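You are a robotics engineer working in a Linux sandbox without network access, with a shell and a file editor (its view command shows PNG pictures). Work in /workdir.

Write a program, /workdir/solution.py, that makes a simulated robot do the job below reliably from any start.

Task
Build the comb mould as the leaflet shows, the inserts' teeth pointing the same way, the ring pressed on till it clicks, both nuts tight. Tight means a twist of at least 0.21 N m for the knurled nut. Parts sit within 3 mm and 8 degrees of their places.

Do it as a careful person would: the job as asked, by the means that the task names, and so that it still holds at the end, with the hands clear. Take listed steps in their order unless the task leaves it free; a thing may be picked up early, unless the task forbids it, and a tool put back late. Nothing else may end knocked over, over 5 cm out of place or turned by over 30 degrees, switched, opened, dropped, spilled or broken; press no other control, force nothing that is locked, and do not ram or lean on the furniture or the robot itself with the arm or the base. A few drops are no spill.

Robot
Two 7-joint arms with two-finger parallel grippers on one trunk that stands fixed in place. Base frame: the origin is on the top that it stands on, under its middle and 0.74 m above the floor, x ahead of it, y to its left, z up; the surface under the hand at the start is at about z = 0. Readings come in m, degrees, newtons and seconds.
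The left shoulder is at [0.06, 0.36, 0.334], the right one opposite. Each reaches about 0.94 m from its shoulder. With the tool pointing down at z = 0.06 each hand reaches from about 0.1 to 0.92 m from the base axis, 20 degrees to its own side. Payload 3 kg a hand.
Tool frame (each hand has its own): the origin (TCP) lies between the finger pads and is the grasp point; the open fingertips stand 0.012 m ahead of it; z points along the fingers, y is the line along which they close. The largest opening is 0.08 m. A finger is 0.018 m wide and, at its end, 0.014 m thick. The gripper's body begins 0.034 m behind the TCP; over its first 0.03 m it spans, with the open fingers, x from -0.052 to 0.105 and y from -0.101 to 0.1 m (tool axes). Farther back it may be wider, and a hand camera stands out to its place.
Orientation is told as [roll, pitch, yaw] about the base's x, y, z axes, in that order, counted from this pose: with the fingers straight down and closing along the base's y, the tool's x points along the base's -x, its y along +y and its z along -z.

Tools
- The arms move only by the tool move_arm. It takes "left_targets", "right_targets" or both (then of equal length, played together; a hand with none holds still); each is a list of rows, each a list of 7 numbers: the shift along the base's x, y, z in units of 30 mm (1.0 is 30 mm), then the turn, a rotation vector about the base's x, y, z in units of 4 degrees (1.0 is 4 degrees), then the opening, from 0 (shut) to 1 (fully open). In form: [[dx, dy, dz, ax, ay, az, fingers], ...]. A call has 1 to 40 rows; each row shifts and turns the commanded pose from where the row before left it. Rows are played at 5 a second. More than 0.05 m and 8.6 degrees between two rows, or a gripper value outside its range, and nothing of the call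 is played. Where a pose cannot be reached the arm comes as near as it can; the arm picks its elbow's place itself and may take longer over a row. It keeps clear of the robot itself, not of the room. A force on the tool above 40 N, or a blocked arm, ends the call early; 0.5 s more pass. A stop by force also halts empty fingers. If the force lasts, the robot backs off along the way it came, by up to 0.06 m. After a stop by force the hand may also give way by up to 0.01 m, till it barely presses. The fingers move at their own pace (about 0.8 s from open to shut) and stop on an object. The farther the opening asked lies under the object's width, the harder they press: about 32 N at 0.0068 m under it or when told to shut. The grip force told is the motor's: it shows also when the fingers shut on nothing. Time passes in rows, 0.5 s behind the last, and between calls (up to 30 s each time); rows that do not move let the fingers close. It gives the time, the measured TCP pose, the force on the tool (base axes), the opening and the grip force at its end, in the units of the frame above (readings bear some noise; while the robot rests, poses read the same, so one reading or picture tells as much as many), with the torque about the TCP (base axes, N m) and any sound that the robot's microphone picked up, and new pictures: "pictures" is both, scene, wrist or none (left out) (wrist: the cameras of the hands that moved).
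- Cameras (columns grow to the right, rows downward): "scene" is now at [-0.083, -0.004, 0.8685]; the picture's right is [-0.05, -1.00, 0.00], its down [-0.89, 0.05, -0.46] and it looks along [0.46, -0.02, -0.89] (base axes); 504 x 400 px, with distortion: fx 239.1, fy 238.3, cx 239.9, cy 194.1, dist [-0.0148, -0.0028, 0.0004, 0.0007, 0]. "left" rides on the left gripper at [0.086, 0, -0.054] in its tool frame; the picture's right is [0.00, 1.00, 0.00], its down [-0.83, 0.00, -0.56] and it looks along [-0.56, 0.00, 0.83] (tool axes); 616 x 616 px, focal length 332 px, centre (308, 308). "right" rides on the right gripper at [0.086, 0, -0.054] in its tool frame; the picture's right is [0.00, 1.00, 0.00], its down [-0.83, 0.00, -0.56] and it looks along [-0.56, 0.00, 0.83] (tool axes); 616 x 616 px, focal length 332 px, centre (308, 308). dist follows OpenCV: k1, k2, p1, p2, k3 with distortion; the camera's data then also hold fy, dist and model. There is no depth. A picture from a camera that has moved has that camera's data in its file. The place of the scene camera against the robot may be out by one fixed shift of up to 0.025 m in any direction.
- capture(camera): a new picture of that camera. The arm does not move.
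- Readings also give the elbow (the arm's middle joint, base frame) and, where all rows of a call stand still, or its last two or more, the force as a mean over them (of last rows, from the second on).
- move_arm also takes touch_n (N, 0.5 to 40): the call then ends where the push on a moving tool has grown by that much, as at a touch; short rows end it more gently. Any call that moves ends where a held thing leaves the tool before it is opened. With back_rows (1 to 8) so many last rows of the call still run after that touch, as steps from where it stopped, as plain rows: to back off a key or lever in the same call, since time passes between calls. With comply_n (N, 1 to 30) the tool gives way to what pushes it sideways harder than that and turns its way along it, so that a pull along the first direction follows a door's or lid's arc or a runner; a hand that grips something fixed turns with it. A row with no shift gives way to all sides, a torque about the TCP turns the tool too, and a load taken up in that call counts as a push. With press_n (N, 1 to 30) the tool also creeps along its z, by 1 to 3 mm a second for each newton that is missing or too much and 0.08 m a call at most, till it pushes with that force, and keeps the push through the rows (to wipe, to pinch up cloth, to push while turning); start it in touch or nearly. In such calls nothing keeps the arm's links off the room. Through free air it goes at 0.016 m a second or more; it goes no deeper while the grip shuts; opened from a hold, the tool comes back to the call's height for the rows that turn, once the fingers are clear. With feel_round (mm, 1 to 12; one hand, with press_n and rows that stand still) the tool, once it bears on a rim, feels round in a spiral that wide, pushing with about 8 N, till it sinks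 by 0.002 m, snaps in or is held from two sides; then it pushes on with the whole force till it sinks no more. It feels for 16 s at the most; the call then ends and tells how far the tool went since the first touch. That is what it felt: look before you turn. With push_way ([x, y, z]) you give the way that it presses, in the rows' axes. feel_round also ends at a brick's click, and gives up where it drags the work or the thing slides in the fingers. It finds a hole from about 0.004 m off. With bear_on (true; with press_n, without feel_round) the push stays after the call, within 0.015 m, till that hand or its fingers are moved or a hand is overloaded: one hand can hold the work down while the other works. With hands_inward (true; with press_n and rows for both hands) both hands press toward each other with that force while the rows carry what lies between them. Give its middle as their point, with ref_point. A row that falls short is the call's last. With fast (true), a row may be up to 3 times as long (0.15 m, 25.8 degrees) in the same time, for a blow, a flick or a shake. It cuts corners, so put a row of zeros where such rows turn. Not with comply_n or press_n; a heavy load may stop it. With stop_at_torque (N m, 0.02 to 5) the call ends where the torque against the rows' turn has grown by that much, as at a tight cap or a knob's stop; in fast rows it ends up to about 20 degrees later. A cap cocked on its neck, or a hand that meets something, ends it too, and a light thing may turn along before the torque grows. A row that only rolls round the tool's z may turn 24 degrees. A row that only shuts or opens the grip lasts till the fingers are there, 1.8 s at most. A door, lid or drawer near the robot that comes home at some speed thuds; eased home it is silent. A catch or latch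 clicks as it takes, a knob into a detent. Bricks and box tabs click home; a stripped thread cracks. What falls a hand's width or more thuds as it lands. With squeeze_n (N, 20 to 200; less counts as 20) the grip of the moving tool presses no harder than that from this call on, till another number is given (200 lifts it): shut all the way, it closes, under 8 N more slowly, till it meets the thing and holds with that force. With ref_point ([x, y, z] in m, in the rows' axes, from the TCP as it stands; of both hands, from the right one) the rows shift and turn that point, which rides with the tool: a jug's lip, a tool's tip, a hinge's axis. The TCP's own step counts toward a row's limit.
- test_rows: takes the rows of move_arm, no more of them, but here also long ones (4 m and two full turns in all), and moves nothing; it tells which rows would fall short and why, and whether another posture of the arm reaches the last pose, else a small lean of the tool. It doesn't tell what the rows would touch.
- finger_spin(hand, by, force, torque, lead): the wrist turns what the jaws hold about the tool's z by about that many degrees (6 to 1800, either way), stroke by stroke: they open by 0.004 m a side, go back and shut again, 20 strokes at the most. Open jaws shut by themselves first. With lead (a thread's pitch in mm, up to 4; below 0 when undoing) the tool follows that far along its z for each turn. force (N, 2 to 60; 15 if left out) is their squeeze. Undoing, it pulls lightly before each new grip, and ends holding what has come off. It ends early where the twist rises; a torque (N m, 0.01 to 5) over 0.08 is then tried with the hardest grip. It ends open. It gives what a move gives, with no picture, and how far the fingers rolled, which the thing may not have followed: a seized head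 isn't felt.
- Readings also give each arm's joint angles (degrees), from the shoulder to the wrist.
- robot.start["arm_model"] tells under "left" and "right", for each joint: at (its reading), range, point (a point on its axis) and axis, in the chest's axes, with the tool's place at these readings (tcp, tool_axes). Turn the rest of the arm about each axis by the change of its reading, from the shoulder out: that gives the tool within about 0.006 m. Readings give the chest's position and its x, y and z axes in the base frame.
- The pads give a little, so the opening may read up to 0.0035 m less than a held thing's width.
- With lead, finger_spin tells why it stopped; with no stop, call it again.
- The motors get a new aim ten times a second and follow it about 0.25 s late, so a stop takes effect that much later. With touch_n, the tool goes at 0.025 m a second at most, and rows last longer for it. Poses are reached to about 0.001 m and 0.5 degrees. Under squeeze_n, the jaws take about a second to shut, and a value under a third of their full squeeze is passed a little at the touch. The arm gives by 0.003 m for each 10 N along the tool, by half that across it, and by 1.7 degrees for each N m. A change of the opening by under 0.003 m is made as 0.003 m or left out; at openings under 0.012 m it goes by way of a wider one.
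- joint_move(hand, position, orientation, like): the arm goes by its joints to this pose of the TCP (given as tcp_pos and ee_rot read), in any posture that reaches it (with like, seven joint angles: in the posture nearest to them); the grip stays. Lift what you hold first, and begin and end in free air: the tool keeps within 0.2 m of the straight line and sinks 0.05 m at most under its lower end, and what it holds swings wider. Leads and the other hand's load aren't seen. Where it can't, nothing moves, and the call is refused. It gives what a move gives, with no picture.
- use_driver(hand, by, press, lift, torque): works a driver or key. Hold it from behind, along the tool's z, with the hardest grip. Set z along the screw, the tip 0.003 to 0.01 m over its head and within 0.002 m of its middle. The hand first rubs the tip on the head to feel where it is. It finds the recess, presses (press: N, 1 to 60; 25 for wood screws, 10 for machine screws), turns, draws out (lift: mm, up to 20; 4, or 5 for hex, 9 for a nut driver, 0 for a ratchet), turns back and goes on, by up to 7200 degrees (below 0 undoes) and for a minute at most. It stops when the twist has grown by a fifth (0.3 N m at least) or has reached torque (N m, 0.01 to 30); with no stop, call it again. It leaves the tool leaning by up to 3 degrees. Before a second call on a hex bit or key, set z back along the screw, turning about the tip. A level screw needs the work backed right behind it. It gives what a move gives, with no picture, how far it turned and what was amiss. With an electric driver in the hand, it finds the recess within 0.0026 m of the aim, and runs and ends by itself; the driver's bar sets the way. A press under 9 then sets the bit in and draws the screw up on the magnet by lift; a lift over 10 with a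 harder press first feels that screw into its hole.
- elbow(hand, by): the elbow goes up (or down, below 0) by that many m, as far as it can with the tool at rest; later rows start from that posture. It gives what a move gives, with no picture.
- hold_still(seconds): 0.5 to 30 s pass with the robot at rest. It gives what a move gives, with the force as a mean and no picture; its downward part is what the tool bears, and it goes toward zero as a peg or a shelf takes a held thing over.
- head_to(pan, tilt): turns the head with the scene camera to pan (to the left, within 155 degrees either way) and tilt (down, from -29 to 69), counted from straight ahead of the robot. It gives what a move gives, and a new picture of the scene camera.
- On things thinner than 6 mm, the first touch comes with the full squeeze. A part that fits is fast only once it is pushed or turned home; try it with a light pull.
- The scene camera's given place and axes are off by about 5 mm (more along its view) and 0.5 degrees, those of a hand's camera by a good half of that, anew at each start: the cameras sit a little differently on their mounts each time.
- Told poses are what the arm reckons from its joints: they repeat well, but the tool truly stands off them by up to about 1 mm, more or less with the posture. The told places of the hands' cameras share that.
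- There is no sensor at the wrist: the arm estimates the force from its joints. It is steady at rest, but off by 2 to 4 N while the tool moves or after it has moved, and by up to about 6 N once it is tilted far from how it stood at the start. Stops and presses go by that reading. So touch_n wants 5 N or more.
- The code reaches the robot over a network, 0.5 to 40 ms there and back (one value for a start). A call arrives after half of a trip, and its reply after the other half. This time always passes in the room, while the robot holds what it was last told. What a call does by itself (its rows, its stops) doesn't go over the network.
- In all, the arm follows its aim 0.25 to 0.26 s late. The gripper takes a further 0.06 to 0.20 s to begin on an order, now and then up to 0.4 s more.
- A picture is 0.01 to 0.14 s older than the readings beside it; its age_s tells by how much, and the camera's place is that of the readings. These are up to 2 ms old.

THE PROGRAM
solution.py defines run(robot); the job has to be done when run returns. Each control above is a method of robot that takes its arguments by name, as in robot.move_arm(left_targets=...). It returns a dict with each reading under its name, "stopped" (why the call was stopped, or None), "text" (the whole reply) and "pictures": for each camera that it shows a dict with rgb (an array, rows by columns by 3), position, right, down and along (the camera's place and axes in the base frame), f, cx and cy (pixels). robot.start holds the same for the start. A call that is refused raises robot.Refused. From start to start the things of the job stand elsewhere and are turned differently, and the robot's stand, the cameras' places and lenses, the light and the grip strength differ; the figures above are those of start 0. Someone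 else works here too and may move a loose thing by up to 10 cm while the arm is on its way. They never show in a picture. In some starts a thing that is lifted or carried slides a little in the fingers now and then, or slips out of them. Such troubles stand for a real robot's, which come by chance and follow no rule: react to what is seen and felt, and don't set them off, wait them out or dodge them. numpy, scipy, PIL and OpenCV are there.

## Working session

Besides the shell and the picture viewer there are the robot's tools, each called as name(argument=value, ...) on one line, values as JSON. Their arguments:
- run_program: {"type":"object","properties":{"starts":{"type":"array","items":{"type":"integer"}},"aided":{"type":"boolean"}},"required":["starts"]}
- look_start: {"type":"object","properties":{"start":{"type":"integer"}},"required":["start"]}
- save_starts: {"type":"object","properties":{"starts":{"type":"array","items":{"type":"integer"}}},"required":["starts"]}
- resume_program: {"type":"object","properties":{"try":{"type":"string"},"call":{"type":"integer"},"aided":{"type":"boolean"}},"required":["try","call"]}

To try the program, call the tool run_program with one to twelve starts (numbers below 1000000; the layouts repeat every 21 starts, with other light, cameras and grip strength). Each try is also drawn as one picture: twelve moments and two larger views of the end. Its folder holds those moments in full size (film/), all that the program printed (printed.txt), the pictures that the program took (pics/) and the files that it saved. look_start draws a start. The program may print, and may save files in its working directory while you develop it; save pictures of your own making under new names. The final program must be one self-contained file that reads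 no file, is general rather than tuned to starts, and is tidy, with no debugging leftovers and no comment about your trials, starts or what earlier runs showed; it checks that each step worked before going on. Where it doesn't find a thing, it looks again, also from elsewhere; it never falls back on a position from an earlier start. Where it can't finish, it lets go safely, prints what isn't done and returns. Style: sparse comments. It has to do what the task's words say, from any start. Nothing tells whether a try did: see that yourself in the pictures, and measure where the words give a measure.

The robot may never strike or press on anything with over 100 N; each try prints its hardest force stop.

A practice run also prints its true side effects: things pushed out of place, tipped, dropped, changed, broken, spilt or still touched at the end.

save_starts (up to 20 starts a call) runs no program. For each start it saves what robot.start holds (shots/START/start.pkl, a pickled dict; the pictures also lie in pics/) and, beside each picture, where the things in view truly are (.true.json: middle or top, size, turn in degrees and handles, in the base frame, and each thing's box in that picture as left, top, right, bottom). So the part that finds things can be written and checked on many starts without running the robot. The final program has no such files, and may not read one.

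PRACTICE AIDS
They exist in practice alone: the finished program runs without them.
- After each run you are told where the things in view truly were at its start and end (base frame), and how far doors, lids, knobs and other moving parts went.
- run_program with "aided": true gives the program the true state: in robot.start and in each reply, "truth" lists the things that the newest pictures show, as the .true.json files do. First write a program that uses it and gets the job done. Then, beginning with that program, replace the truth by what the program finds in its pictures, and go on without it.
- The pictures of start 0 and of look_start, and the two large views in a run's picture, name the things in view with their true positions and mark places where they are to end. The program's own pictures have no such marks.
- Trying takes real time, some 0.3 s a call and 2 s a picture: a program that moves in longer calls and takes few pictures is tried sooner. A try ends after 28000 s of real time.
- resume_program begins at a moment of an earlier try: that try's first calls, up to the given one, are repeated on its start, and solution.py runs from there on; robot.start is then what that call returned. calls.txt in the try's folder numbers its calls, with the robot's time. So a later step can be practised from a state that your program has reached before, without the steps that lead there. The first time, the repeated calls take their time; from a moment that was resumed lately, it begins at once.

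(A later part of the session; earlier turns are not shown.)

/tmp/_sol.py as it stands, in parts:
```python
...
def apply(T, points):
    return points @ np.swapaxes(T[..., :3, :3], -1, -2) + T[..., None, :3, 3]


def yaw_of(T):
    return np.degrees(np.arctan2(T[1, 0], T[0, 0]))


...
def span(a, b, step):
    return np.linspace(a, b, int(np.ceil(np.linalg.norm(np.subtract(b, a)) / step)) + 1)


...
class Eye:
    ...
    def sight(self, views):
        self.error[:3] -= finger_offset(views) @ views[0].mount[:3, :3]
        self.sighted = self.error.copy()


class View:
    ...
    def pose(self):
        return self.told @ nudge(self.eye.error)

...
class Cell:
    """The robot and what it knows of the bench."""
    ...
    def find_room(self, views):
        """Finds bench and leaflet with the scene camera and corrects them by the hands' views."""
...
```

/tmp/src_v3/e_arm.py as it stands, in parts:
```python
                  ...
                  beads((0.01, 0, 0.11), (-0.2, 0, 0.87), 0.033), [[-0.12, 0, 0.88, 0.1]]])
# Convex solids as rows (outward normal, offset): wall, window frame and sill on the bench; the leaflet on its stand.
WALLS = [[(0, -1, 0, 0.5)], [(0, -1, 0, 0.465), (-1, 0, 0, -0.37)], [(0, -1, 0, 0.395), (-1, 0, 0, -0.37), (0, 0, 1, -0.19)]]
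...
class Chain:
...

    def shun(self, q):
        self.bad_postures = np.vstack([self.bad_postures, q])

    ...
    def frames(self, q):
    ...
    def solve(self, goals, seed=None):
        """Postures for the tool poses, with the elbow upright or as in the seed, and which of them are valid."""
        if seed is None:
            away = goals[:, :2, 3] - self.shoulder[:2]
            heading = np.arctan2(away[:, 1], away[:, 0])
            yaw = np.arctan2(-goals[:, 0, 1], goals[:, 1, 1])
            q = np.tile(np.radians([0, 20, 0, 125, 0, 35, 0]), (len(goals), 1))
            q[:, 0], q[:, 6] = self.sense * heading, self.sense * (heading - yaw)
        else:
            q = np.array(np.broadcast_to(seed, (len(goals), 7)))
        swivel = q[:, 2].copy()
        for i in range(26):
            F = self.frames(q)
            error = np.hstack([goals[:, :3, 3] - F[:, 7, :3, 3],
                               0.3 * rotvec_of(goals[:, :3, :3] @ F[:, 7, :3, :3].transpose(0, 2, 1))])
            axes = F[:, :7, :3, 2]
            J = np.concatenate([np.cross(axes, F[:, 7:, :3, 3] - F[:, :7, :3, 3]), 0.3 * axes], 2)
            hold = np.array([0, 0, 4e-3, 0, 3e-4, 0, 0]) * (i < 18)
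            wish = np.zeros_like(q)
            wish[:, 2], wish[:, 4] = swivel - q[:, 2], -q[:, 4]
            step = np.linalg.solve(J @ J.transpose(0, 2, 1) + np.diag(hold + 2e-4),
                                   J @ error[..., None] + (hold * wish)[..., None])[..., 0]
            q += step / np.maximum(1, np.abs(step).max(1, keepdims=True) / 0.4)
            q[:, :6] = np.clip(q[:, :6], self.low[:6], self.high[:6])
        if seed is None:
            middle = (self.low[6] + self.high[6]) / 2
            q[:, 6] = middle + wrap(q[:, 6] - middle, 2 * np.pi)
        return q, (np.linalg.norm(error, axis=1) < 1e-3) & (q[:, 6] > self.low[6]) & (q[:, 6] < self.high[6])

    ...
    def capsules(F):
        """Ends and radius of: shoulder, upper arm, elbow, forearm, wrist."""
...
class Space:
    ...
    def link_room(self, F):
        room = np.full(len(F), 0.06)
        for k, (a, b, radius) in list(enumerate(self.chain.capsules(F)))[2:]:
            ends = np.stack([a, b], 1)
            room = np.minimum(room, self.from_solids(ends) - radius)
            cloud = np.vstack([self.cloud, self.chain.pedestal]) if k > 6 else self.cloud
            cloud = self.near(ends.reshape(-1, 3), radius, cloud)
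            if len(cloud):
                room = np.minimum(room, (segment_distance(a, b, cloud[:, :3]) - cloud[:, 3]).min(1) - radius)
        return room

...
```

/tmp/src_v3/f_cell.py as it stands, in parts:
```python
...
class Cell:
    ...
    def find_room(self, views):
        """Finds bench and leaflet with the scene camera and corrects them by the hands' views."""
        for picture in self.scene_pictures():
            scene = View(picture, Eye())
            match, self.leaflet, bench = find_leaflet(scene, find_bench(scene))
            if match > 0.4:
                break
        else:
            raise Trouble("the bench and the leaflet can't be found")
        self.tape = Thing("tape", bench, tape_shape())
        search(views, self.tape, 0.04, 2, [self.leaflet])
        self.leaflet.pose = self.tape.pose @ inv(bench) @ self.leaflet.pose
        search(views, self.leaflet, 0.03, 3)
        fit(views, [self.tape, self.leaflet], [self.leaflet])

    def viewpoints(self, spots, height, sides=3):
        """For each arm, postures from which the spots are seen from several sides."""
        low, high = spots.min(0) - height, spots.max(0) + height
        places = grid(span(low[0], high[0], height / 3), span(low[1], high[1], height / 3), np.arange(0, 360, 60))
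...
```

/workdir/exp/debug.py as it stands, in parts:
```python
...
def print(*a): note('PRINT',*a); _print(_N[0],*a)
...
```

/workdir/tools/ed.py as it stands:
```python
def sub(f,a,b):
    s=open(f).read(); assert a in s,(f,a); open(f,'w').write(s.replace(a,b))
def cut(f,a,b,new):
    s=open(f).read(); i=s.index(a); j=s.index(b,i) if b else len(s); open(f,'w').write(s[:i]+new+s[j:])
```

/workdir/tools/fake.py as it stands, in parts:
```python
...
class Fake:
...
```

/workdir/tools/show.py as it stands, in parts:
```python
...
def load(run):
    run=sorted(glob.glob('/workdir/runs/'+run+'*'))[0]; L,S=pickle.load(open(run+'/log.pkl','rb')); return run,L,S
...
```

```bash
cd /workdir && cat src/c_vision.py src/d_find.py
```

```text
# ---------------------------------------------------------------- pictures

class Thing:
    """A part or a fixture. Its stance tells how it lies on its footing, the level frame under its middle."""

    def __init__(self, kind, pose, shape=None, stance=UPRIGHT):
        self.kind, self.pose, self.shape, self.stance = kind, pose, shape or SHAPES[kind], stance
        self.seated = self.lost = False

    @property
    def footing(self):
        return self.pose @ inv(self.stance)

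    @property
    def extent(self):
        return np.abs(self.stance[:3, :3]) @ self.shape.size

    @property
    def upright(self):
        return self.stance[2, 2] > 0.99

    @property
    def spins(self):
        return self.shape.round and abs(self.stance[2, 2]) > 0.99

    def bottom(self, pose=None):
        return apply(self.pose if pose is None else pose, self.shape.hull())[:, 2].min()

    def level(self):
        self.pose = flat(self.footing, self.footing[2, 3]) @ self.stance

    def blocks(self):
        return [(self.pose @ shift(*b[:3]), b[3:]) for b in self.shape.boxes]


def behind(points, camera, half):
    """Which points a box around the origin hides from the camera."""
    with np.errstate(all="ignore"):
        t0, t1 = (-half - points) / (camera - points), (half - points) / (camera - points)
    enter, leave = np.minimum(t0, t1).max(1), np.maximum(t0, t1).min(1)
    return (enter < leave) & (leave > 0.01) & (enter < 1)


class Eye:
    """How a camera truly sits against its told place."""

    def __init__(self):
        self.error, self.sighted = np.zeros(6), np.zeros(6)

    def sight(self, views):
        self.error[:3] -= finger_offset(views) @ views[0].mount[:3, :3]
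        self.sighted = self.error.copy()


class View:
    def __init__(self, picture, eye, mount=None, opening=0.08):
        self.eye, self.mount = eye, mount
        self.told = np.eye(4)
        axes = np.array([picture[k] for k in ("right", "down", "along")]).T
        self.told[:3, :3] = Rotation.from_matrix(axes).as_matrix()
        self.told[:3, 3] = picture["position"]
        self.focal = np.array([picture["f"], picture.get("fy", picture["f"])])
        self.middle = np.array([picture["cx"], picture["cy"]]) - 0.5
        self.radial = picture.get("dist", [0, 0])[:2]
        self.rgb = np.ascontiguousarray(picture["rgb"], np.uint8)
        self.tool = None if mount is None else self.told @ inv(mount)
        self.blind = [] if mount is None else [(self.tool @ T, half) for T, half in hand_boxes(opening)[:5]]
        self.cached_field = None

    @property
    def pose(self):
        return self.told @ nudge(self.eye.error)

    def project(self, points):
        pose = self.pose
        c = (points - pose[:3, 3]) @ pose[:3, :3]
        uv = c[..., :2] / np.maximum(c[..., 2:], 1e-3)
        r2 = np.minimum((uv ** 2).sum(-1, keepdims=True), 3.0)
        return uv * (1 + self.radial[0] * r2 + self.radial[1] * r2 ** 2) * self.focal + self.middle

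    def inside(self, uv, border=5):
        return ((uv > border) & (uv < np.array(self.rgb.shape[1::-1]) - 1 - border)).all(-1)

    def sample(self, uv, image=None):
        image = self.rgb.astype(np.float32) if image is None else image
        flat_uv = np.clip(uv.reshape(-1, 2), -9, 9999).astype(np.float32)
        count = len(flat_uv)
        padded = np.resize(flat_uv, (count // 1024 + 1, 1024, 2))
        out = cv2.remap(image, padded, None, cv2.INTER_LINEAR)
        return out.reshape(padded.size // 2, -1)[:count].reshape(*uv.shape[:-1], -1)

    def sees(self, points, blocks=()):
        """Which points lie in the picture with neither the hand nor a block before them."""
        seen = self.inside(self.project(points))
        camera = self.pose[:3, 3]
        for T, half in [*self.blind, *blocks]:
            seen[seen] = ~behind((points[seen] - T[:3, 3]) @ T[:3, :3], (camera - T[:3, 3]) @ T[:3, :3], half)
        return seen

    def keep_yellow(self):
        """Turns the picture into one of how yellow things are, which leaves only a spring's outline."""
        level = np.clip(yellowness(cv2.GaussianBlur(self.rgb.astype(np.float32), (0, 0), 1)) / 0.35, 0, 1)
        self.rgb, self.cached_field = np.dstack([30 + 200 * level] * 3).astype(np.uint8), None

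    @property
    def field(self):
        if self.cached_field is None:
            self.cached_field = direction_field(self.rgb, 1.0)
        return self.cached_field


def yellowness(rgb):
    return (rgb[..., :2].min(2) - rgb[..., 2]) / (rgb.mean(2) + 20)


def direction_field(image, blur):
    """Edge direction as a doubled-angle vector that is about 1 long on any clear edge."""
    level = cv2.GaussianBlur(np.log(image.astype(np.float32) + 20), (0, 0), 0.7)
    gu, gv = (cv2.Sobel(level, cv2.CV_32F, *d, scale=1 / 8) for d in ((1, 0), (0, 1)))
    tensor = np.dstack([(gu * gu - gv * gv).sum(2), 2 * (gu * gv).sum(2), (gu * gu + gv * gv).sum(2)])
    tensor = cv2.GaussianBlur(tensor, (0, 0), blur)
    around = cv2.GaussianBlur(tensor[..., 2], (0, 0), 3 * blur)
    return tensor[..., :2] / (0.75 * tensor[..., 2] + 0.5 * around + 0.035 ** 2)[..., None]


def outline(view, thing, others=()):
    """The thing's edge points that the view can show: places and tangents in its own frame, weights."""
    rows, camera = thing.shape.rows, (inv(thing.pose) @ view.pose)[:3, 3]
    to_camera, tangents, normals = unit(camera - rows[:, :3]), rows[:, 3:6], rows[:, 6:12].reshape(-1, 2, 3)
    points = rows[:, :3] + rows[:, 12:13] * unit(np.cross(tangents, to_camera))
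    rod = ~normals.any((1, 2))
    seen = np.where(rod, np.abs(to_camera[:, 2]) < 0.97, (normals @ to_camera[..., None]).max((1, 2)) > 0.12)
    for box in thing.shape.boxes:
        apart = seen & (np.abs(rows[:, :3] - box[:3]) > box[3:] + 0.6 * MM).any(1)
        half = box[3:] * ((0.87, 0.87, 1) if thing.shape.round else 1)
        seen[apart] = ~behind(points[apart] - box[:3], camera - box[:3], half)
    blocks = [b for o in others if o is not thing and gap(o.pose, thing.pose) < 0.4 for b in o.blocks()]
    seen[seen] = view.sees(apply(thing.pose, points[seen]), blocks)
    clear = rod | ((normals @ thing.pose[2, :3]).max(1) > 0.4)
    return points[seen], tangents[seen], (rows[:, 13] * np.where(clear, 1.0, 0.3))[seen]


def image_edges(view, pose, points, tangents):
    uv = view.project(apply(pose, points))
    along = unit(view.project(apply(pose, points + tangents * 1e-4)) - uv)
    return uv, np.stack([-along[..., 1], along[..., 0]], -1)


def edge_scores(views, thing, poses, others=(), most=120):
    """How well the pictures' edge directions agree with the thing at each of the poses."""
    total, weights = np.zeros(len(poses)), 1e-9
    for view in views:
        points, tangents, weight = outline(view, thing, others)
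        if len(points) < 8:
            continue
        pick = np.linspace(0, len(points) - 1, min(most, len(points))).astype(int)
        for start in range(0, len(poses), 2000):
            uv, n = image_edges(view, poses[start:start + 2000], points[pick], tangents[pick])
            f = view.sample(uv, view.field)
            match = f[..., 0] * (n[..., 0] ** 2 - n[..., 1] ** 2) + f[..., 1] * 2 * n[..., 0] * n[..., 1]
            total[start:start + 2000] += match @ weight[pick] * len(points) / len(pick)
        weights += weight.sum()
    return total / weights


def pose_grid(pose, reach, step, swing=0.0, turn_step=1.0):
    offsets = np.arange(-round(reach / step), round(reach / step) + 1) * step
    turns = np.arange(-round(swing / turn_step), round(swing / turn_step) + 1) * turn_step
    return placed(pose, grid(offsets, offsets, turns))


def placed(frame, xy_yaw):
    T = np.tile(np.eye(4), (len(xy_yaw), 1, 1))
    T[:, :2, 3] = xy_yaw[:, :2]
    T[:, :3, :3] = Rotation.from_euler("z", xy_yaw[:, 2:], degrees=True).as_matrix()
    return frame @ T


def search(views, thing, reach, swing=0.0, others=()):
    """Moves the thing on its footing's plane to where it matches best."""
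    distance = min(np.linalg.norm(v.pose[:3, 3] - thing.pose[:3, 3]) / v.focal[0] for v in views)
    step = max(2 * distance, reach / 15)
    turn_step = np.degrees(2 * step / np.hypot(*thing.extent[:2]))
    poses = pose_grid(thing.footing, reach, step, 0 if thing.spins else swing, turn_step) @ thing.stance
    scores = edge_scores(views, thing, poses, others)
    thing.pose = poses[scores.argmax()]
    return scores.max()


def find_edges(view, uv, normal, reach):
    """Offset along each normal to the nearest strong edge, its strength and which side is brighter."""
    s = np.arange(-reach - 2, reach + 2.1, 0.5)
    across = np.array([-1.2, 0, 1.2])[:, None, None, None] * (normal[:, ::-1] * (1, -1))[:, None]
    profile = view.sample(uv[:, None] + s[:, None] * normal[:, None] + across).mean(0)
    slope = 2 * ndimage.gaussian_filter1d(profile, 1.2, axis=1, order=1)
    strength = np.linalg.norm(slope, axis=2)
    peak = (strength[:, 1:-1] > strength[:, :-2]) & (strength[:, 1:-1] >= strength[:, 2:]) & (abs(s[1:-1]) <= reach)
    k = (peak * np.sqrt(strength[:, 1:-1]) * np.exp(-(s[1:-1] / reach) ** 2)).argmax(1) + 1
    i = np.arange(len(uv))
    a, b, c = strength[i, k - 1], strength[i, k], strength[i, k + 1]
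    offset = s[k] + 0.25 * (a - c) / np.minimum(a - 2 * b + c, -1e-6) * peak[i, k - 1]
    clear = peak[i, k - 1] * b / np.sqrt(profile[i, k].mean(1) + 20)
    return offset, clear, np.sign(slope[i, k].sum(1))


def sigma(xy, z, tilt, yaw):
    return np.array([xy * MM, xy * MM, z * MM, *np.radians([tilt, tilt, yaw])])


ON_BENCH, ON_MOULD = sigma(20, 0.4, 0.1, 10), sigma(20, 2, 3, 10)
EYE_SIGMA = sigma(0.3, 0.3, 0.3, 0.3)


def fit(views, things, others=(), spread=ON_BENCH, axes=UPRIGHT, eyes=(), reaches=(4, 3, 2, 2, 1.5, 1.5)):
    """Fits the poses, and the given eyes, to the pictures' edges; gives each thing's share of matched edge.

    The spread is how far a pose may be off at the outset, along and about the given axes.
    """
    anchors = [t.pose for t in things]
    count = 6 * (len(things) + len(eyes))
    scales = [np.kron(np.eye(2), axes[:3, :3].T @ a[:3, :3]) / spread[:, None] for a in anchors]
    stiff = block_diag(*[s.T @ s for s in scales], *[np.diag(EYE_SIGMA ** -2)] * len(eyes))
    for reach in reaches:
        H, g, tally = np.zeros((count, count)), np.zeros(count), np.zeros((len(things), 2))
        for (k, thing), view in itertools.product(enumerate(things), views):
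            points, tangents, weight = outline(view, thing, others)
            if len(points) < 8:
                continue
            uv, normal = image_edges(view, thing.pose, points, tangents)
            offset, clear, bright = find_edges(view, uv, normal, reach)
            good = clear ** 2 / (clear ** 2 + 0.4 ** 2)
            tally[k] += (weight * good) @ np.exp(-offset ** 2 / 2), weight.sum()
            to_camera = inv(view.pose) @ thing.pose
            c = apply(to_camera, points)
            pull = np.column_stack([normal, -(normal * c[:, :2]).sum(1) / c[:, 2]]) * view.focal[0] / c[:, 2:]
            own = pull @ to_camera[:3, :3]
            J, columns = [own, np.cross(points, own)], list(range(6 * k, 6 * k + 6))
            if view.eye in eyes:
                J += [-pull, -np.cross(c, pull)]
                columns += list(6 * (len(things) + eyes.index(view.eye)) + np.arange(6))
            J = np.hstack(J)
            w = weight * good / (1 + (offset / (0.4 * reach)) ** 2) ** 2
            # Glare shifts all edges of a thing towards their dark side; that shift is solved for and dropped.
            glare = np.column_stack([J, offset]).T @ (w * bright)
            norm = w.sum() + 4
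            H[np.ix_(columns, columns)] += J.T @ (J * w[:, None]) - np.outer(glare[:-1], glare[:-1]) / norm
            g[columns] += J.T @ (w * offset) - glare[:-1] * glare[-1] / norm
        off = [inv(a) @ t.pose for a, t in zip(anchors, things)]
        off = np.concatenate([np.r_[D[:3, 3], rotvec_of(D)] for D in off] + [e.error - e.sighted for e in eyes])
        steps = np.linalg.solve(H + stiff, g - stiff @ off).reshape(-1, 6)
        for thing, step in zip(things, steps):
            thing.pose = thing.pose @ nudge(step)
        for eye, step in zip(eyes, steps[len(things):]):
            eye.error = eye.error + step
    return tally[:, 0] / (tally[:, 1] + 5)


# ---------------------------------------------------------------- finding things

FOUND, GROOVED = 0.5, 0.4
INSERTS = ("brass", "copper")


def plane(xs, ys, z):
    return np.dstack([*np.meshgrid(xs, ys, indexing="ij"), np.full((len(xs), len(ys)), z)])


def find_bench(view):
    """The frame between the two taped squares; its y runs towards the wall or away from it."""
    step = 4 * MM
    xs, ys = np.arange(-0.3, 1.3, step), np.arange(-0.8, 0.9, step)
    yellow = yellowness(view.sample(view.project(plane(xs, ys, 0.0))))
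    tape = np.clip(yellow - cv2.medianBlur(yellow, 5), -0.1, 0.25)
    tape = cv2.GaussianBlur(tape, (0, 0), 0.8)
    side = Shape(0, 0, 0, step=8).frame(280, 280, 0).rows[:, :3]
    lines = np.vstack([side + (x, 0, 0) for x in (-0.252, 0.252)])
    best = (-1, None)
    for yaw in np.arange(0, 180, 0.75):
        kernel = np.zeros((221, 221), np.float32)
        kernel[tuple((apply(turn(z=yaw), lines)[:, :2] / step + 110.5).astype(int).T)] = 1 / len(lines)
        scores = cv2.filter2D(tape, -1, kernel, borderType=cv2.BORDER_CONSTANT)
        i, j = np.unravel_index(scores.argmax(), scores.shape)
        best = max(best, (scores[i, j], planar(xs[i], ys[j], yaw)), key=lambda b: b[0])
    return best[1]


def find_leaflet(view, bench):
    """Match, the leaflet, and the bench frame turned so that its y runs towards the wall."""
    found = []
    for frame in (bench, bench @ turn(z=180)):
        leaflet = Thing("leaflet", frame @ shift(0, 0.27), leaflet_shape())
        places = grid(np.arange(-0.4, 0.4, 0.006), np.arange(0.15, 0.36, 0.006), np.arange(-15, 16, 1.5))
        poses = placed(frame, places)
        in_sight = view.inside(view.project(apply(poses, leaflet.shape.rows[::8, :3]))).mean(1)
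        share = len(outline(view, leaflet)[0]) / len(leaflet.shape.rows)
        scores = edge_scores([view], leaflet, poses, most=90) * np.minimum(in_sight, share)
        leaflet.pose = poses[scores.argmax()]
        found.append((scores.max(), leaflet, frame))
    return max(found, key=lambda f: f[0])


def finger_offset(views):
    """Where a hand's open fingers show, against where they should, in the tool frame."""
    mean = copy.copy(views[0])
    mean.rgb = np.mean([v.rgb for v in views], 0).astype(np.uint8)
    mean.told, mean.blind, mean.cached_field = mean.mount, [], None
    fingers = Thing("fingers", np.eye(4), fingers_shape())
    for reach, step in ((12, 1.0), (1.2, 0.15)):
        offsets = grid(*[span(-reach, reach, step) * MM] * 3)
        poses = np.tile(fingers.pose, (len(offsets), 1, 1))
        poses[:, :3, 3] += offsets
        fingers.pose = poses[edge_scores([mean], fingers, poses, most=70).argmax()]
    return fingers.pose[:3, 3]


def level_field(views, xs, ys, z, blocks):
    """The views' mean edge direction on a level plane, as complex numbers."""
    points, total, count = plane(xs, ys, z), 0, 0.7
    for view in views:
        coarse = points[::8, ::8].reshape(-1, 3)
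        seen = view.sees(coarse, blocks) & (unit(view.pose[:3, 3] - coarse)[:, 2] > 0.5)
        seen = ndimage.binary_erosion(seen.reshape(points[::8, ::8].shape[:2]), border_value=1)
        weight = np.kron(seen, np.ones((8, 8), np.float32))[:len(xs), :len(ys)]
        field = np.zeros(weight.shape, np.complex64)
        for part in ndimage.find_objects(weight.astype(int)):
            f = direction_field(view.sample(view.project(points[part])), 1.0)
            field[part] = -f[..., 0] + 1j * f[..., 1]
        total, count = total + field * weight, count + weight
    return total / count


def upper_face(thing):
    """The edges of the thing's widest upper face on its footing: places, tangents and weights."""
    rows, stance = thing.shape.rows, thing.stance
    rows = rows[(rows[:, 6:12].reshape(-1, 2, 3) @ stance[2, :3]).max(1) > 0.99]
    tangents = rows[:, 3:6] @ stance[:3, :3].T
    places = apply(stance, rows[:, :3]) + rows[:, 12:13] * np.cross(tangents, Z)
    widest = np.abs(places[:, 2] - places[np.hypot(*places.T[:2]).argmax(), 2]) < 1.2 * MM
    return places[widest], tangents[widest], rows[widest, 13] / rows[widest, 13].sum()


def face_poses(views, thing, spots, others, most):
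    """Where, in the region of these spots on one level, the thing's upper face shows best."""
    places, tangents, weights = upper_face(thing)
    step, level = (1 if thing.shape.round else 2) * MM, spots[0, 2]
    half = int(np.hypot(*thing.extent[:2]) / 2 / step) + 2
    xs, ys = (np.arange(a.min() - 0.005 - half * step, a.max() + 0.005 + half * step, step) for a in spots.T[:2])
    size = [fft.next_fast_len(len(a)) for a in (xs, ys)]
    screens = [b for o in others if o.kind == "leaflet" for b in o.blocks()]
    spectrum = fft.fft2(level_field(views, xs, ys, level + places[0, 2], screens).astype(np.complex64), size)
    best, best_yaw = np.full(size, -1.0), np.zeros(size)
    for yaw in np.arange(0, 1 if thing.spins else thing.shape.period if thing.upright else 360, 80 / half):
        kernel = np.zeros(size, np.complex64)
        np.add.at(kernel, tuple(np.round(apply(turn(z=yaw), places)[:, :2] / step).astype(int).T),
                  -(apply(turn(z=yaw), tangents) @ (1, 1j, 0)) ** 2 * weights)
        scores = fft.ifft2(spectrum * fft.fft2(kernel).conj()).real
        best_yaw[scores > best], best = yaw, np.maximum(best, scores)
    best = best[half:len(xs) - half, half:len(ys) - half]
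    i, j = np.nonzero((best == ndimage.maximum_filter(best, half)) & (best > 0.1))
    order = np.argsort(-best[i, j])[:most]
    i, j = i[order] + half, j[order] + half
    return placed(shift(z=level), np.column_stack([xs[i], ys[j], best_yaw[i, j]])) @ thing.stance


def busy_spots(views, spots, others, most):
    """Those places near the spots, on their level and clear of the others, around which most edges run all ways."""
    low, high = spots.min(0), spots.max(0)
    spots = grid(span(low[0], high[0], 0.005), span(low[1], high[1], 0.005), [low[2]])
    blocks = [(T, half + (0.005, 0.005, 0)) for o in others for T, half in o.blocks()]
    points, total, count = spots + 0.008 * Z, 0, 0.7
    for view in views:
        mixed = cv2.GaussianBlur(np.linalg.norm(view.field, axis=2), (0, 0), 7) \
            - np.linalg.norm(cv2.GaussianBlur(view.field, (0, 0), 7), axis=2)
        seen = view.sees(points, blocks) & (unit(view.pose[:3, 3] - points)[:, 2] > 0.5)
        total, count = total + view.sample(view.project(points), mixed)[:, 0] * seen, count + seen
    worth, chosen = total / count, []
    while len(chosen) < most and worth.max() > 0.02:
        chosen.append(spots[worth.argmax()])
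        worth[np.linalg.norm(spots - chosen[-1], axis=1) < 0.018] = 0
    return chosen


def lying_pose(views, thing, spot, others):
    """Where near the spot a round thing on its side matches best."""
    thing.pose, tries = shift(*spot) @ thing.stance, []
    views = best_views(views, thing, others, 3)
    for yaw in range(0, 360 if 180 in thing.shape.tilts else 180, 15):
        footing = planar(*spot[:2], yaw, spot[2])
        thing.pose, poses = footing @ thing.stance, pose_grid(footing, 0.012, 0.0012) @ thing.stance
        scores = edge_scores(views, thing, poses, others, most=50)
        tries.append((scores.max(), poses[scores.argmax()]))
    return max(tries, key=lambda t: t[0])[1]


def best_views(views, thing, others, most=5):
    worth = [len(outline(v, thing, others)[0]) * (v.pose[2, 3] - thing.pose[2, 3])
             / np.linalg.norm(v.pose[:3, 3] - thing.pose[:3, 3]) ** 2 for v in views]
    return [views[k] for k in np.argsort(worth)[::-1][:most] if worth[k] > 0.3 * max(worth)]


def groove_match(views, kind, pose):
    """How well the dark marks on an insert's face agree with this kind's grooves."""
    points, scores = apply(pose, INSERT_FACE + span(-1.5, 1.5, 0.5)[:, None, None] * X * MM), []
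    for view in views:
        seen = view.sees(points[3])
        if seen.mean() > 0.6:
            light = np.log(view.sample(view.project(points[:, seen])).sum(2) + 30 + 1e-3 * points[:, seen, 0])
            scores.append(-np.corrcoef(light, SHAPES[kind].grooves[seen])[-1, :-1].min())
    return np.mean(scores or [0.0])


def overlap(a, b):
    """Do the two stand on one level, with the middle of one lying on the other?"""
    return abs(a.footing[2, 3] - b.footing[2, 3]) < 0.008 and any(
        (np.abs((inv(s.footing) @ t.footing)[:2, 3]) < s.extent[:2] / 2 + 0.3 * t.extent[:2].min()).all()
        for s, t in ((a, b), (b, a)))


def confirm(views, thing, others, **how):
    """Fits the thing and rates the result; what is truly there gets more than FOUND."""
    match = fit(views, [thing], others, **how)[0]
    return (match + edge_scores(views, thing, thing.pose[None], others)[0]) / 2


def rate(views, thing, others):
    """Fits and rates a guess at a thing; standing upright speaks for it."""
    views = [] if any(overlap(thing, o) for o in others) else best_views(views, thing, others)
    if not views:
        return 0.0
    search(views, thing, 0.005, 0, others)
    rating = confirm(views, thing, others, spread=ON_BENCH if thing.footing[2, 3] < 0.005 else ON_MOULD)
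    if rating > FOUND and thing.upright and thing.kind in INSERTS:
        match = {kind: groove_match(views, kind, thing.pose) for kind in INSERTS}
        return rating + 0.2 if match[thing.kind] == max(match.values()) > GROOVED else 0.0
    return rating + 0.05 * thing.upright * (rating > FOUND)


def guesses(views, kind, spots, others, fallen):
    """Rated guesses at a thing of this kind among the spots; standing upright unless it may have fallen."""
    things, levels = [], spots[:, 2].round(3)
    for level in np.unique(levels):
        here = spots[levels == level]
        most = min(len(here), 12)
        for stance in SHAPES[kind].stances() if fallen else [UPRIGHT]:
            guess = Thing(kind, stance, stance=stance)
            if guess.shape.round and not guess.spins:
                poses = [lying_pose(views, guess, spot, others) for spot in busy_spots(views, here, others, most)]
            else:
                poses = face_poses(views, guess, here, others, most)
            if guess.upright and kind in INSERTS:
                poses = spun(poses, 180)
            things += [Thing(kind, pose, stance=stance) for pose in poses]
    return [(rate(views, thing, others), thing) for thing in things]


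def recognise(views, kinds, spots, others, fallen=False):
    """Those of the wanted kinds that rest among the spots: first the blocks, then the small round parts."""
    found = []
    for small in (False, True):
        group = [kind for kind in dict.fromkeys(kinds) if SHAPES[kind].round == small]
        rated = sorted((g for kind in group for g in guesses(views, kind, spots, others + found, fallen)), key=lambda g: -g[0])
        for rating, thing in rated:
            wanted = kinds.count(thing.kind) > sum(t.kind == thing.kind for t in found)
            if rating > FOUND and wanted and not any(overlap(thing, t) for t in found):
                found.append(thing)
        for kind in group: note("recognise", kind, [("+" * (t in found), round(float(r), 2), int(tilt_of(t.stance)), (t.footing[:3, 3] * 1e3).astype(int).tolist()) for r, t in rated if t.kind == kind][:kinds.count(kind) + 2])
    return found
```

```bash
cd /workdir && cp -r src /tmp/src_v4 && cat tools/build.py tools/ed.py tools/resume.py tools/sum.py tools/t_plan.py tools/plan_all.sh tools/dev.py tools/fake.py; ls tools exp; nproc
```

```text
import glob,sys
src=''.join(open(f).read() for f in sorted(glob.glob('/workdir/src/*.py')))
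for extra in sys.argv[1:]: src+='\n\n'+open(extra).read()
open('/workdir/solution.py','w').write(src)
print(src.count('\n'),'lines')
def sub(f,a,b):
    s=open(f).read(); assert a in s,(f,a); open(f,'w').write(s.replace(a,b))
def cut(f,a,b,new):
    s=open(f).read(); i=s.index(a); j=s.index(b,i) if b else len(s); open(f,'w').write(s[:i]+new+s[j:])
# resume.py RUN CALL [extra.py]: builds solution.py that continues from a checkpoint
import sys,pickle,base64,subprocess,glob
run,call=sorted(glob.glob('/workdir/runs/'+sys.argv[1]+'*'))[0],int(sys.argv[2])
S=pickle.load(open(run+'/log.pkl','rb'))[1][call]
subprocess.run(['python','/workdir/tools/build.py','/workdir/exp/debug.py'])
with open('/workdir/solution.py','a') as f:
    f.write('\n_RESUME=%r\n'%base64.b64encode(pickle.dumps((call,S))).decode())
    for e in sys.argv[3:]: f.write(open(e).read())
print(run.split('/')[-1],call)
# sum.py RUNPREFIX: compact digest of notes
import sys,glob,re
for run in sorted(glob.glob('/workdir/runs/'+sys.argv[1]+'*')):
    try: L=open(run+'/notes.txt').read().split('\n')
    except FileNotFoundError: print(run,'no notes'); continue
    print('#####',run.split('/')[-1],L[-2].split()[:2])
    for l in L:
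        if re.search(r'PRINT|SLIP|refused|stopped|SEAT False|felt|shove|SOUND.*(thud|crack)|grip \S+ \[',l): print(' ',l[:int(sys.argv[2]) if len(sys.argv)>2 else 130].replace('PRINT Trying again:','!'))
from fake import *
def setup(s):
    r=Fake(s); c=Cell(r); V=[View(r.start['pictures'][a.name],a.eye,a.mount) for a in c.arms]
    for v in V: v.eye.sight([v])
    c.find_room(V); c.things=true_things(truth(s)); c.surveyed=True; c.base=c.things_of('base')[0]; c.base.seated=True; c.face_base()
    return c
def name(g): return '%s t%d s%d'%(g.arm.name[0],np.degrees(np.arcsin(g.tool[2,0])),g.side*1e3)
if __name__=='__main__':
  for s in map(int,sys.argv[1:]):
    c=setup(s); out='';t0=time.time()
    for step in STEPS:
        T=[t for t in c.things if t.kind==step.kind and not t.seated]; seat=seat_of(c,step)
        if not T: th=Thing(step.kind,seat); c.things.append(th); th.seated=True; continue
        th=T[0]; t1=time.time()
        p=direct_plan(c,th,step)
        if not p or p.cost>DEAR:
            f=fetch_plan(c,th)
            out+=' [%s %s'%(step.kind[:4],th.pose[:2,3])+(' (%.1f)'%p.cost if p else '')
            if not f:
                try: g,w=shove_plan(c,th); out+=' SHOVE %s %s'%(name(g),w); th.pose=shift(*w)@th.pose; f=fetch_plan(c,th)
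                except Trouble: pass
            if f:
                out+=' %s %.1f'%(name(f.grasp),f.cost); g=f.grasp._replace(side=0); th.pose=f.pose
                th.pose=resting_place(c,th,g,step); out+=' -> %s'%th.pose[:2,3]
                p=direct_plan(c,th,step)
            else: out+=' NOFETCH'; p=None
            out+=']'
        if p: out+=' %s:%s%.1f'%(step.kind[:4],p.grasp.arm.name[0],p.cost)+('d%d'%(p.drop*1e3) if p.drop else '')
        else: out+=' NONE'
        if time.time()-t1>6: out+='(%ds)'%(time.time()-t1)
        th.pose=seat; th.seated=True
    print(s,out,round(time.time()-t0),flush=True)
cd /workdir/tools; python -c "import dev"; (OMP_NUM_THREADS=1 python t_plan.py 0 1 2 3 4 5 6 7 8 9 10 > /tmp/p1.txt 2>&1 &  sleep 2; OMP_NUM_THREADS=1 python t_plan.py 11 12 13 14 15 16 17 18 19 20 > /tmp/p2.txt 2>&1; wait); cat /tmp/p1.txt /tmp/p2.txt | sed -E 's/ [a-z]{3,4}:[lr][0-9.]+(t[0-9]+)?(d[0-9]+)?//g' | cut -c1-420
import sys,glob,pickle,time,os
sys.path.insert(0,'/workdir/tools')
src=''.join(open(f).read() for f in sorted(glob.glob('/workdir/src/*.py')))
open('/tmp/_sol.py','w').write(src); sys.path.insert(0,'/tmp')
import _sol
from _sol import *
_sol.note=lambda *a:print(*a) if os.environ.get('NOTE') else None
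from rect import save
from truth import truth
np.set_printoptions(precision=2,suppress=True,linewidth=170)
KIND={'mould base':'base','ejector plate':'ejector','spacer block':'spacer','return spring':'spring','cavity plate':'cavity','brass comb insert':'brass','copper comb insert':'copper','guide bush':'bush','top plate':'top','sprue bush':'sprue','locating ring':'ring','knurled nut':'nut','bush stand':'stand'}
def true_things(tr): return [Thing(KIND[t['name']],planar(*t['centre'][:2],t['yaw'],t['foot_top_z'][0])) for t in tr if t['name'] in KIND]
MOUNT0=np.eye(4); MOUNT0[:3,:3]=Rotation.from_matrix(np.array([[0,1,0],[-.8271,0,-.562],[-.562,0,.8271]]).T).as_matrix(); MOUNT0[:3,3]=[.086,0,-.054]
def overlay(view,things,size=440,centre=None,r=None,others=None,gam=.7):
    t=centre or things[0]
    uv=view.project(apply(t.pose,t.shape.rows[:,:3])); uv=np.clip(uv,0,615); c=(uv.max(0)+uv.min(0))/2
    r=r or np.ptp(uv,axis=0).max()/2+10; s=size/2/r
    M=np.array([[-s,0,size/2+s*c[0]],[0,-s,size/2+s*c[1]]])
    im=cv2.warpAffine(view.rgb,M,(size,size),flags=cv2.INTER_CUBIC); im=(255*(im/255.)**gam).astype('u1')
    for th in things:
        p,_,_=outline(view,th,things if others is None else others)
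        for q in view.project(apply(th.pose,p))@M[:,:2].T+M[:,2]: cv2.circle(im,tuple((q*16).astype(int)),14,(255,0,255),-1,cv2.LINE_AA,4)
    return im
def load_survey(f):
    start,data=pickle.load(open(f,'rb'))
    class R: pass
    R.start=start; c=Cell(R); arms={a.name:a for a in c.arms}; V=[]; T={}
    for t in start.get('truth',[]): T[(t['name'],tuple(t['centre']))]=t
    for cam,p,tr in data:
        for t in tr or []: T[(t['name'],tuple(t['centre']))]=t
        if cam=='scene': continue
        p['rgb']=cv2.imdecode(p['rgb'],1); V.append(View(p,arms[cam].eye,arms[cam].mount))
    V0=[View(start['pictures'][a.name],a.eye,a.mount) for a in c.arms]
    for v in V0: v.eye.sight([v]+[w for w in V if w.eye is v.eye])
    c.find_room(V0)
    return c,V0+V,true_things(list(T.values()))
def residuals(V,things,others,reach=3):
    """per edge group: outward shift, dz (mm) from all views"""
    acc={}
    for th in things:
        rows=th.shape.rows; P=rows[:,:3]
        brk=np.r_[True,(np.linalg.norm(np.diff(P,axis=0),axis=1)>max(th.shape.step,3)*1.2e-3)|((rows[1:,3:6]*rows[:-1,3:6]).sum(1)<.8)|(np.abs(np.diff(rows[:,6:9],axis=0)).sum(1)>.8)]
        idx=np.flatnonzero(brk).tolist()+[len(P)]
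        for a,b in zip(idx,idx[1:]):
            g=copy.copy(th); g.shape=copy.copy(th.shape); g.shape.rows=r=rows[a:b]; c=r[:,:3].mean(0)
            circ=r[0,3:6]@r[-1,3:6]<.9999 or np.linalg.norm(r[:,3:6].mean(0))<.5
            name=('circ d%.1f'%(2e3*np.linalg.norm(r[0,:3]-c)) if circ else 'rod r%.1f'%(1e3*r[0,9]) if r[0,9] else 'line')+' '+str(np.round(c*1e3,1)+0)
            for v in V:
                p,t,w=outline(v,g,[o for o in others if o is not th])
                if len(p)<3: continue
                uv,n=image_edges(v,th.pose,p,t); off,clear,br=find_edges(v,uv,n,reach)
                out=np.cross(t,(0,0,1.)) if not r[0,9] else unit((p-c)*(1,1,0))
                if not circ and not r[0,9]: out=out*np.sign(out@c+1e-9)[:,None]
                J=np.column_stack([((v.project(apply(th.pose,p+d*1e-3))-uv)*n).sum(1) for d in (out,np.array([0,0,1.]))]+[br])
                acc.setdefault((th.kind,name),[]).append(np.column_stack([J,off,clear**2/(clear**2+.16)]))
    for k,a in acc.items():
        a=np.vstack(a); x=np.zeros(3)
        for i in range(6):
            w=a[:,4]/(1+((a[:,3]-a[:,:3]@x)/(1.5 if i<3 else .7))**2)**2
            x=np.linalg.solve(a[:,:3].T@(a[:,:3]*w[:,None])+np.diag([.3,.3,30]),a[:,:3].T@(w*a[:,3]))
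        print(k[0],k[1],'out %.2f dz %.2f glare %.2f  n %d in %.2f'%(*x,len(a),w.mean()))
# kinematic stand-in for the robot (planning tests only)
from dev import *
class Fake:
    class Refused(Exception): pass
    def __init__(s,n):
        s.start=pickle.load(open(f'/workdir/shots/{n}/start.pkl','rb')); s.r=dict(s.start); s.r['stopped']=None; s.n=0
    def joint_move(s,hand,position,orientation,like):
        s.r[hand+'_tcp_pos']=position; s.r[hand+'_ee_rot']=orientation; s.r[hand+'_joint angles']=like; s.n+=1; return s.r
    def hold_still(s,**k): return s.r
    def move_arm(s,**k): return s.r
    def capture(s,camera): return s.start
exp:
debug.py
jamb.py
margin.py
refuse.py
spin.py
survey.py
twist.py

tools:
base.py
build.py
dev.py
ed.py
fake.py
layouts.py
nuts.py
plan_all.sh
plot.py
rect.py
resume.py
seats.py
show.py
sum.py
t_arm.py
t_bench.py
t_fit.py
t_grip.py
t_jamb.py
t_last.py
t_m2.py
t_map.py
t_margin.py
t_plan.py
t_plate.py
t_post.py
t_ref.py
t_room.py
t_rz.py
t_slide.py
t_survey.py
t_tmp.py
t_why.py
truth.py
2
```

```bash
cd /workdir && python - <<'E'
import pickle,numpy as np
s=pickle.load(open('shots/14/start.pkl','rb'))
for h in ('left','right'):
    m=s['arm_model'][h]
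    print(h,m['at'],m['range']);print(np.round(m['point'],3).tolist());print(np.round(m['axis'],2).tolist())
E
grep -n "limit\|blocked" runs/030_start5[679]/notes.txt runs/030_start60/notes.txt | head; ls runs/030_start57; head -5 runs/030_start57/calls.txt
```

```text
left [7.0, 2.9, 3.23, 123.14, -0.21, 53.94, 10.33] [[-164.0, 164.0], [-99.0, 99.0], [-164.0, 164.0], [6.0, 174.0], [-164.0, 164.0], [-33.0, 179.0], [-209.0, 119.0]]
[[0.06, 0.36, 0.0], [0.06, 0.36, 0.0], [0.076, 0.358, 0.316], [0.157, 0.343, 0.312], [0.51, 0.279, 0.152], [0.51, 0.279, 0.152], [0.597, 0.263, 0.045]]
[[0.0, 0.0, -1.0], [0.12, 0.99, 0.0], [-0.05, 0.01, -1.0], [0.18, 0.98, -0.0], [-0.8, 0.15, 0.59], [0.18, 0.98, 0.0], [-0.0, 0.0, 1.0]]
right [11.39, 1.43, 5.01, 120.85, 0.2, 57.65, 16.32] [[-164.0, 164.0], [-99.0, 99.0], [-164.0, 164.0], [6.0, 174.0], [-164.0, 164.0], [-33.0, 179.0], [-209.0, 119.0]]
[[0.06, -0.36, 0.0], [0.06, -0.36, 0.0], [0.068, -0.358, 0.316], [0.147, -0.335, 0.314], [0.5, -0.231, 0.179], [0.5, -0.231, 0.179], [0.585, -0.206, 0.072]]
[[0.0, 0.0, 1.0], [-0.2, 0.98, 0.0], [0.02, 0.0, 1.0], [-0.28, 0.96, 0.0], [0.81, 0.24, -0.53], [-0.28, 0.96, 0.01], [-0.0, 0.01, -1.0]]
runs/030_start56/notes.txt:1:20 34s stopped joint_move stopped (left hand): the arm was blocked (upper arm on something outside); the commanded pose is now the measured one
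runs/030_start56/notes.txt:2:20 34s PRINT a view is left out: stopped (left hand): the arm was blocked (upper arm on something outside); the commanded pose is now the measured one
runs/030_start56/notes.txt:3:21 81s stopped joint_move stopped (left hand): the arm was blocked (upper arm on something outside); the commanded pose is now the measured one
runs/030_start56/notes.txt:4:21 81s PRINT Trying again: stopped (left hand): the arm was blocked (upper arm on something outside); the commanded pose is now the measured one.
runs/030_start56/notes.txt:5:22 111s stopped joint_move stopped (left hand): the arm was blocked (upper arm on something outside); the commanded pose is now the measured one
runs/030_start56/notes.txt:6:22 111s PRINT a view is left out: stopped (left hand): the arm was blocked (upper arm on something outside); the commanded pose is now the measured one
runs/030_start56/notes.txt:7:23 112s stopped joint_move stopped (left hand): the arm was blocked (upper arm on something outside); the commanded pose is now the measured one
runs/030_start56/notes.txt:8:23 112s PRINT a view is left out: stopped (left hand): the arm was blocked (upper arm on something outside); the commanded pose is now the measured one
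runs/030_start56/notes.txt:9:24 113s stopped joint_move stopped (left hand): the arm was blocked (upper arm on something outside); the commanded pose is now the measured one
runs/030_start56/notes.txt:10:24 113s PRINT a view is left out: stopped (left hand): the arm was blocked (upper arm on something outside); the commanded pose is now the measured one
calls.txt
film
film.png
log.pkl
notes.txt
pics
printed.txt
solution.py
1 10.6 s joint_move
2 13.0 s joint_move
3 14.0 s hold_still
4 14.0 s capture
5 15.4 s joint_move
```

```bash
cd /workdir/tools && cat t_jamb.py | head -40; cat > t_tmp.py <<'E'
from t_plan import *
for s in (0,1,2,6,13,14,17):
    r=Fake(s); c=Cell(r); V=[View(r.start['pictures'][a.name],a.eye,a.mount) for a in c.arms]
    for v in V: v.eye.sight([v])
    c.find_room(V)
    print(s,c.tape.pose[:3,3],round(yaw_of(c.tape.pose),1),[apply(inv(c.tape.pose),a.chain.shoulder[None])[0] for a in c.arms])
E
python t_tmp.py
```

```text
from dev import *
import json
def pic(f):
    p=json.load(open(f+'.json')); p['rgb']=cv2.imread(f+'.png')[...,::-1]; return p
def bench(run):
    S=pickle.load(open(run+'/log.pkl','rb'))[1]; return list(S.values())[0]['tape']
ims=[]
for f,run in (('032_start59/pics/012_scene','030_start59'),('029_start48/pics/000_scene','029_start48'),('029_start44/pics/000_scene','029_start44'),('030_start55/pics/000_scene','030_start55')):
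    p=pic('/workdir/runs/'+f); 
    if not ims: print(p.keys())
    for a,b in (('along','forward'),):
        if a not in p: print(p)
    v=View(p,Eye()); B=bench('/workdir/runs/'+run); print(B[:2,3],yaw_of(B),(inv(B)@v.pose)[:3,3])
    im=cv2.resize((255*(v.rgb[...,::-1]/255.)**.6).astype('u1'),None,fx=1.5,fy=1.5,interpolation=cv2.INTER_CUBIC)
    for (x,y),col in (((-.3,.417),(0,0,255)),((-.3,.5),(0,255,0)),((-.25,.417),(255,0,0))):
        P=apply(B,span((x,y,0.15),(x,y,1.1),0.03)); ok=((P-v.pose[:3,3])@v.pose[:3,2])>.15
        for q in v.project(P[ok]): cv2.circle(im,tuple((q*1.5+.5).astype(int)),2,col,-1)
    ims.append(im)
cv2.imwrite('/workdir/v/a.jpg',np.vstack([np.hstack(ims[:2]),np.hstack(ims[2:])]))
0 [0.48 0.04 0.  ] -0.1 [array([-0.42,  0.32,  0.33]), array([-0.42, -0.4 ,  0.33])]
1 [0.53 0.03 0.  ] 0.2 [array([-0.47,  0.33,  0.34]), array([-0.47, -0.39,  0.33])]
2 [ 0.43  0.17 -0.  ] -90.2 [array([-0.19, -0.37,  0.33]), array([ 0.53, -0.37,  0.33])]
6 [0.36 0.1  0.  ] -134.7 [array([ 0.02, -0.4 ,  0.33]), array([0.53, 0.11, 0.33])]
13 [ 0.4  -0.14  0.  ] -45.2 [array([-0.59,  0.11,  0.33]), array([-0.08, -0.4 ,  0.33])]
14 [0.43 0.03 0.  ] 0.1 [array([-0.37,  0.33,  0.33]), array([-0.37, -0.39,  0.33])]
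17 [0.43 0.04 0.  ] -0.1 [array([-0.37,  0.32,  0.33]), array([-0.37, -0.4 ,  0.33])]
```

```bash
cd /workdir/tools && python - <<'E'
from ed import *
f='/workdir/src/e_arm.py'
cut(f,'# Convex solids as rows','EASEL =','''# Convex solids as rows (outward normal, offset): jamb, wall, sash and sill by the bench; the leaflet on its stand.
JAMB = [(0, -1, 0, 0.437), (-1, 0, 0, -0.31), (1, 0, 0, 0.25)]
WALLS = [JAMB, [(0, -1, 0, 0.48)], [(0, -1, 0, 0.468), (-1, 0, 0, -0.3)],
         [(0, -1, 0, 0.395), (-1, 0, 0, -0.37), (0, 0, 1, -0.19)]]
''')
sub(f,'''    def shun(self, q):
''','''    def fence(self, planes):
        """Ends the first joint's range short of where the shoulder's cap would meet this solid."""
        q = np.outer(span(self.low[0], self.high[0], 0.01), np.eye(7)[0])
        caps = self.shoulder + 0.135 * np.sign(self.shoulder[1]) * self.frames(q)[:, 1, :3, 2]
        blocked = q[(caps @ planes[:, :3].T + planes[:, 3]).max(1) < 0.01, 0]
        self.low[0] = max([self.low[0], *blocked[blocked < 0] + 0.06])
        self.high[0] = min([self.high[0], *blocked[blocked > 0] - 0.06])

    def shun(self, q):
''')
sub(f,'''            q[:, 0], q[:, 6] = self.sense * heading, self.sense * (heading - yaw)
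''','''            q[:, 0] = np.clip(self.sense * heading, self.low[0], self.high[0])
            q[:, 2], q[:, 6] = self.sense * heading - q[:, 0], self.sense * (heading - yaw)
''')
sub(f,'''            hold = np.array([0, 0, 4e-3, 0, 3e-4, 0, 0]) * (i < 18)
''','''            J[:, 0] *= np.abs(q[:, :1] - np.clip(q[:, :1] + 1e-6 * np.sign(J[:, :1] @ error[..., None])[:, 0], self.low[0], self.high[0])) > 0
            hold = np.array([0, 0, 4e-3, 0, 3e-4, 0, 0]) * (i < 18)
''')
sub(f,"list(enumerate(self.chain.capsules(F)))[2:]","list(enumerate(self.chain.capsules(F)))[1:]")
f='/workdir/src/f_cell.py'
sub(f,'''        fit(views, [self.tape, self.leaflet], [self.leaflet])

''','''        fit(views, [self.tape, self.leaflet], [self.leaflet])
        for arm in self.arms:
            arm.chain.fence(JAMB @ inv(self.tape.pose))

''')
E
cat > t_tmp.py <<'E'
from t_plan import *
for s in list(range(21))+[56,59]:
    try: r=Fake(s)
    except FileNotFoundError: continue
    c=Cell(r); V=[View(r.start['pictures'][a.name],a.eye,a.mount) for a in c.arms]
    for v in V: v.eye.sight([v])
    c.find_room(V)
    print(s,c.tape.pose[:3,3]*1e3,round(yaw_of(c.tape.pose),1),[np.degrees([a.chain.low[0],a.chain.high[0]]).round() for a in c.arms],[np.degrees(a.q[0]).round() for a in c.arms])
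E
python t_tmp.py; ls ../shots
```

```text
0 [478.95  36.37   1.05] -0.1 [array([-160.,  160.]), array([-160.,  160.])] [np.float64(5.0), np.float64(5.0)]
1 [531.47  33.37   0.97] 0.2 [array([-160.,  160.]), array([-160.,  160.])] [np.float64(6.0), np.float64(7.0)]
2 [433.62 170.61  -0.25] -90.2 [array([-160.,  160.]), array([-160.,  160.])] [np.float64(-16.0), np.float64(27.0)]
3 [528.91  36.02   0.31] 0.3 [array([-160.,  160.]), array([-160.,  160.])] [np.float64(9.0), np.float64(-1.0)]
4 [531.42  36.58   0.44] 0.2 [array([-160.,  160.]), array([-160.,  160.])] [np.float64(7.0), np.float64(3.0)]
5 [480.76  36.06   0.16] 0.2 [array([-160.,  160.]), array([-160.,  160.])] [np.float64(5.0), np.float64(14.0)]
6 [358.94  95.51   0.44] -134.7 [array([-160.,  160.]), array([-160.,  160.])] [np.float64(5.0), np.float64(16.0)]
7 [530.21  39.21   0.08] 0.4 [array([-160.,  160.]), array([-160.,  160.])] [np.float64(8.0), np.float64(6.0)]
8 [531.41  34.14   0.67] -0.3 [array([-160.,  160.]), array([-160.,  160.])] [np.float64(9.0), np.float64(11.0)]
9 [530.17  36.37   0.09] -0.2 [array([-160.,  160.]), array([-160.,  160.])] [np.float64(7.0), np.float64(13.0)]
10 [358.22  96.61  -0.08] -134.6 [array([-160.,  160.]), array([-160.,  160.])] [np.float64(5.0), np.float64(23.0)]
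11 [481.29  35.09   0.04] -0.1 [array([-160.,  160.]), array([-160.,  160.])] [np.float64(0.0), np.float64(15.0)]
12 [435.54 171.93   0.97] -90.3 [array([-160.,  160.]), array([-160.,  160.])] [np.float64(4.0), np.float64(24.0)]
13 [ 400.37 -137.96    0.25] -45.2 [array([-160.,  160.]), array([-160.,  160.])] [np.float64(15.0), np.float64(3.0)]
14 [431.92  33.88   0.6 ] 0.1 [array([-160.,   19.]), array([-160.,  160.])] [np.float64(7.0), np.float64(11.0)]
15 [433.37 169.96   0.15] -90.3 [array([-160.,  160.]), array([-160.,  160.])] [np.float64(-15.0), np.float64(24.0)]
16 [357.15  94.44  -0.11] -134.6 [array([-160.,  160.]), array([-160.,  160.])] [np.float64(7.0), np.float64(17.0)]
17 [430.43  37.46   0.13] -0.1 [array([-160.,   19.]), array([-160.,  160.])] [np.float64(6.0), np.float64(10.0)]
18 [529.21  35.63   0.08] -0.1 [array([-160.,  160.]), array([-160.,  160.])] [np.float64(7.0), np.float64(4.0)]
19 [531.1   34.16   0.73] -0.1 [array([-160.,  160.]), array([-160.,  160.])] [np.float64(15.0), np.float64(5.0)]
20 [533.13  35.87   0.5 ] -0.2 [array([-160.,  160.]), array([-160.,  160.])] [np.float64(5.0), np.float64(4.0)]
0
1
10
11
12
13
14
15
16
17
18
19
2
20
21
22
23
3
4
5
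6
7
8
9
900
901
902
903
904
905
906
907
908
909
910
911
912
913
914
915
916
917
918
919
```

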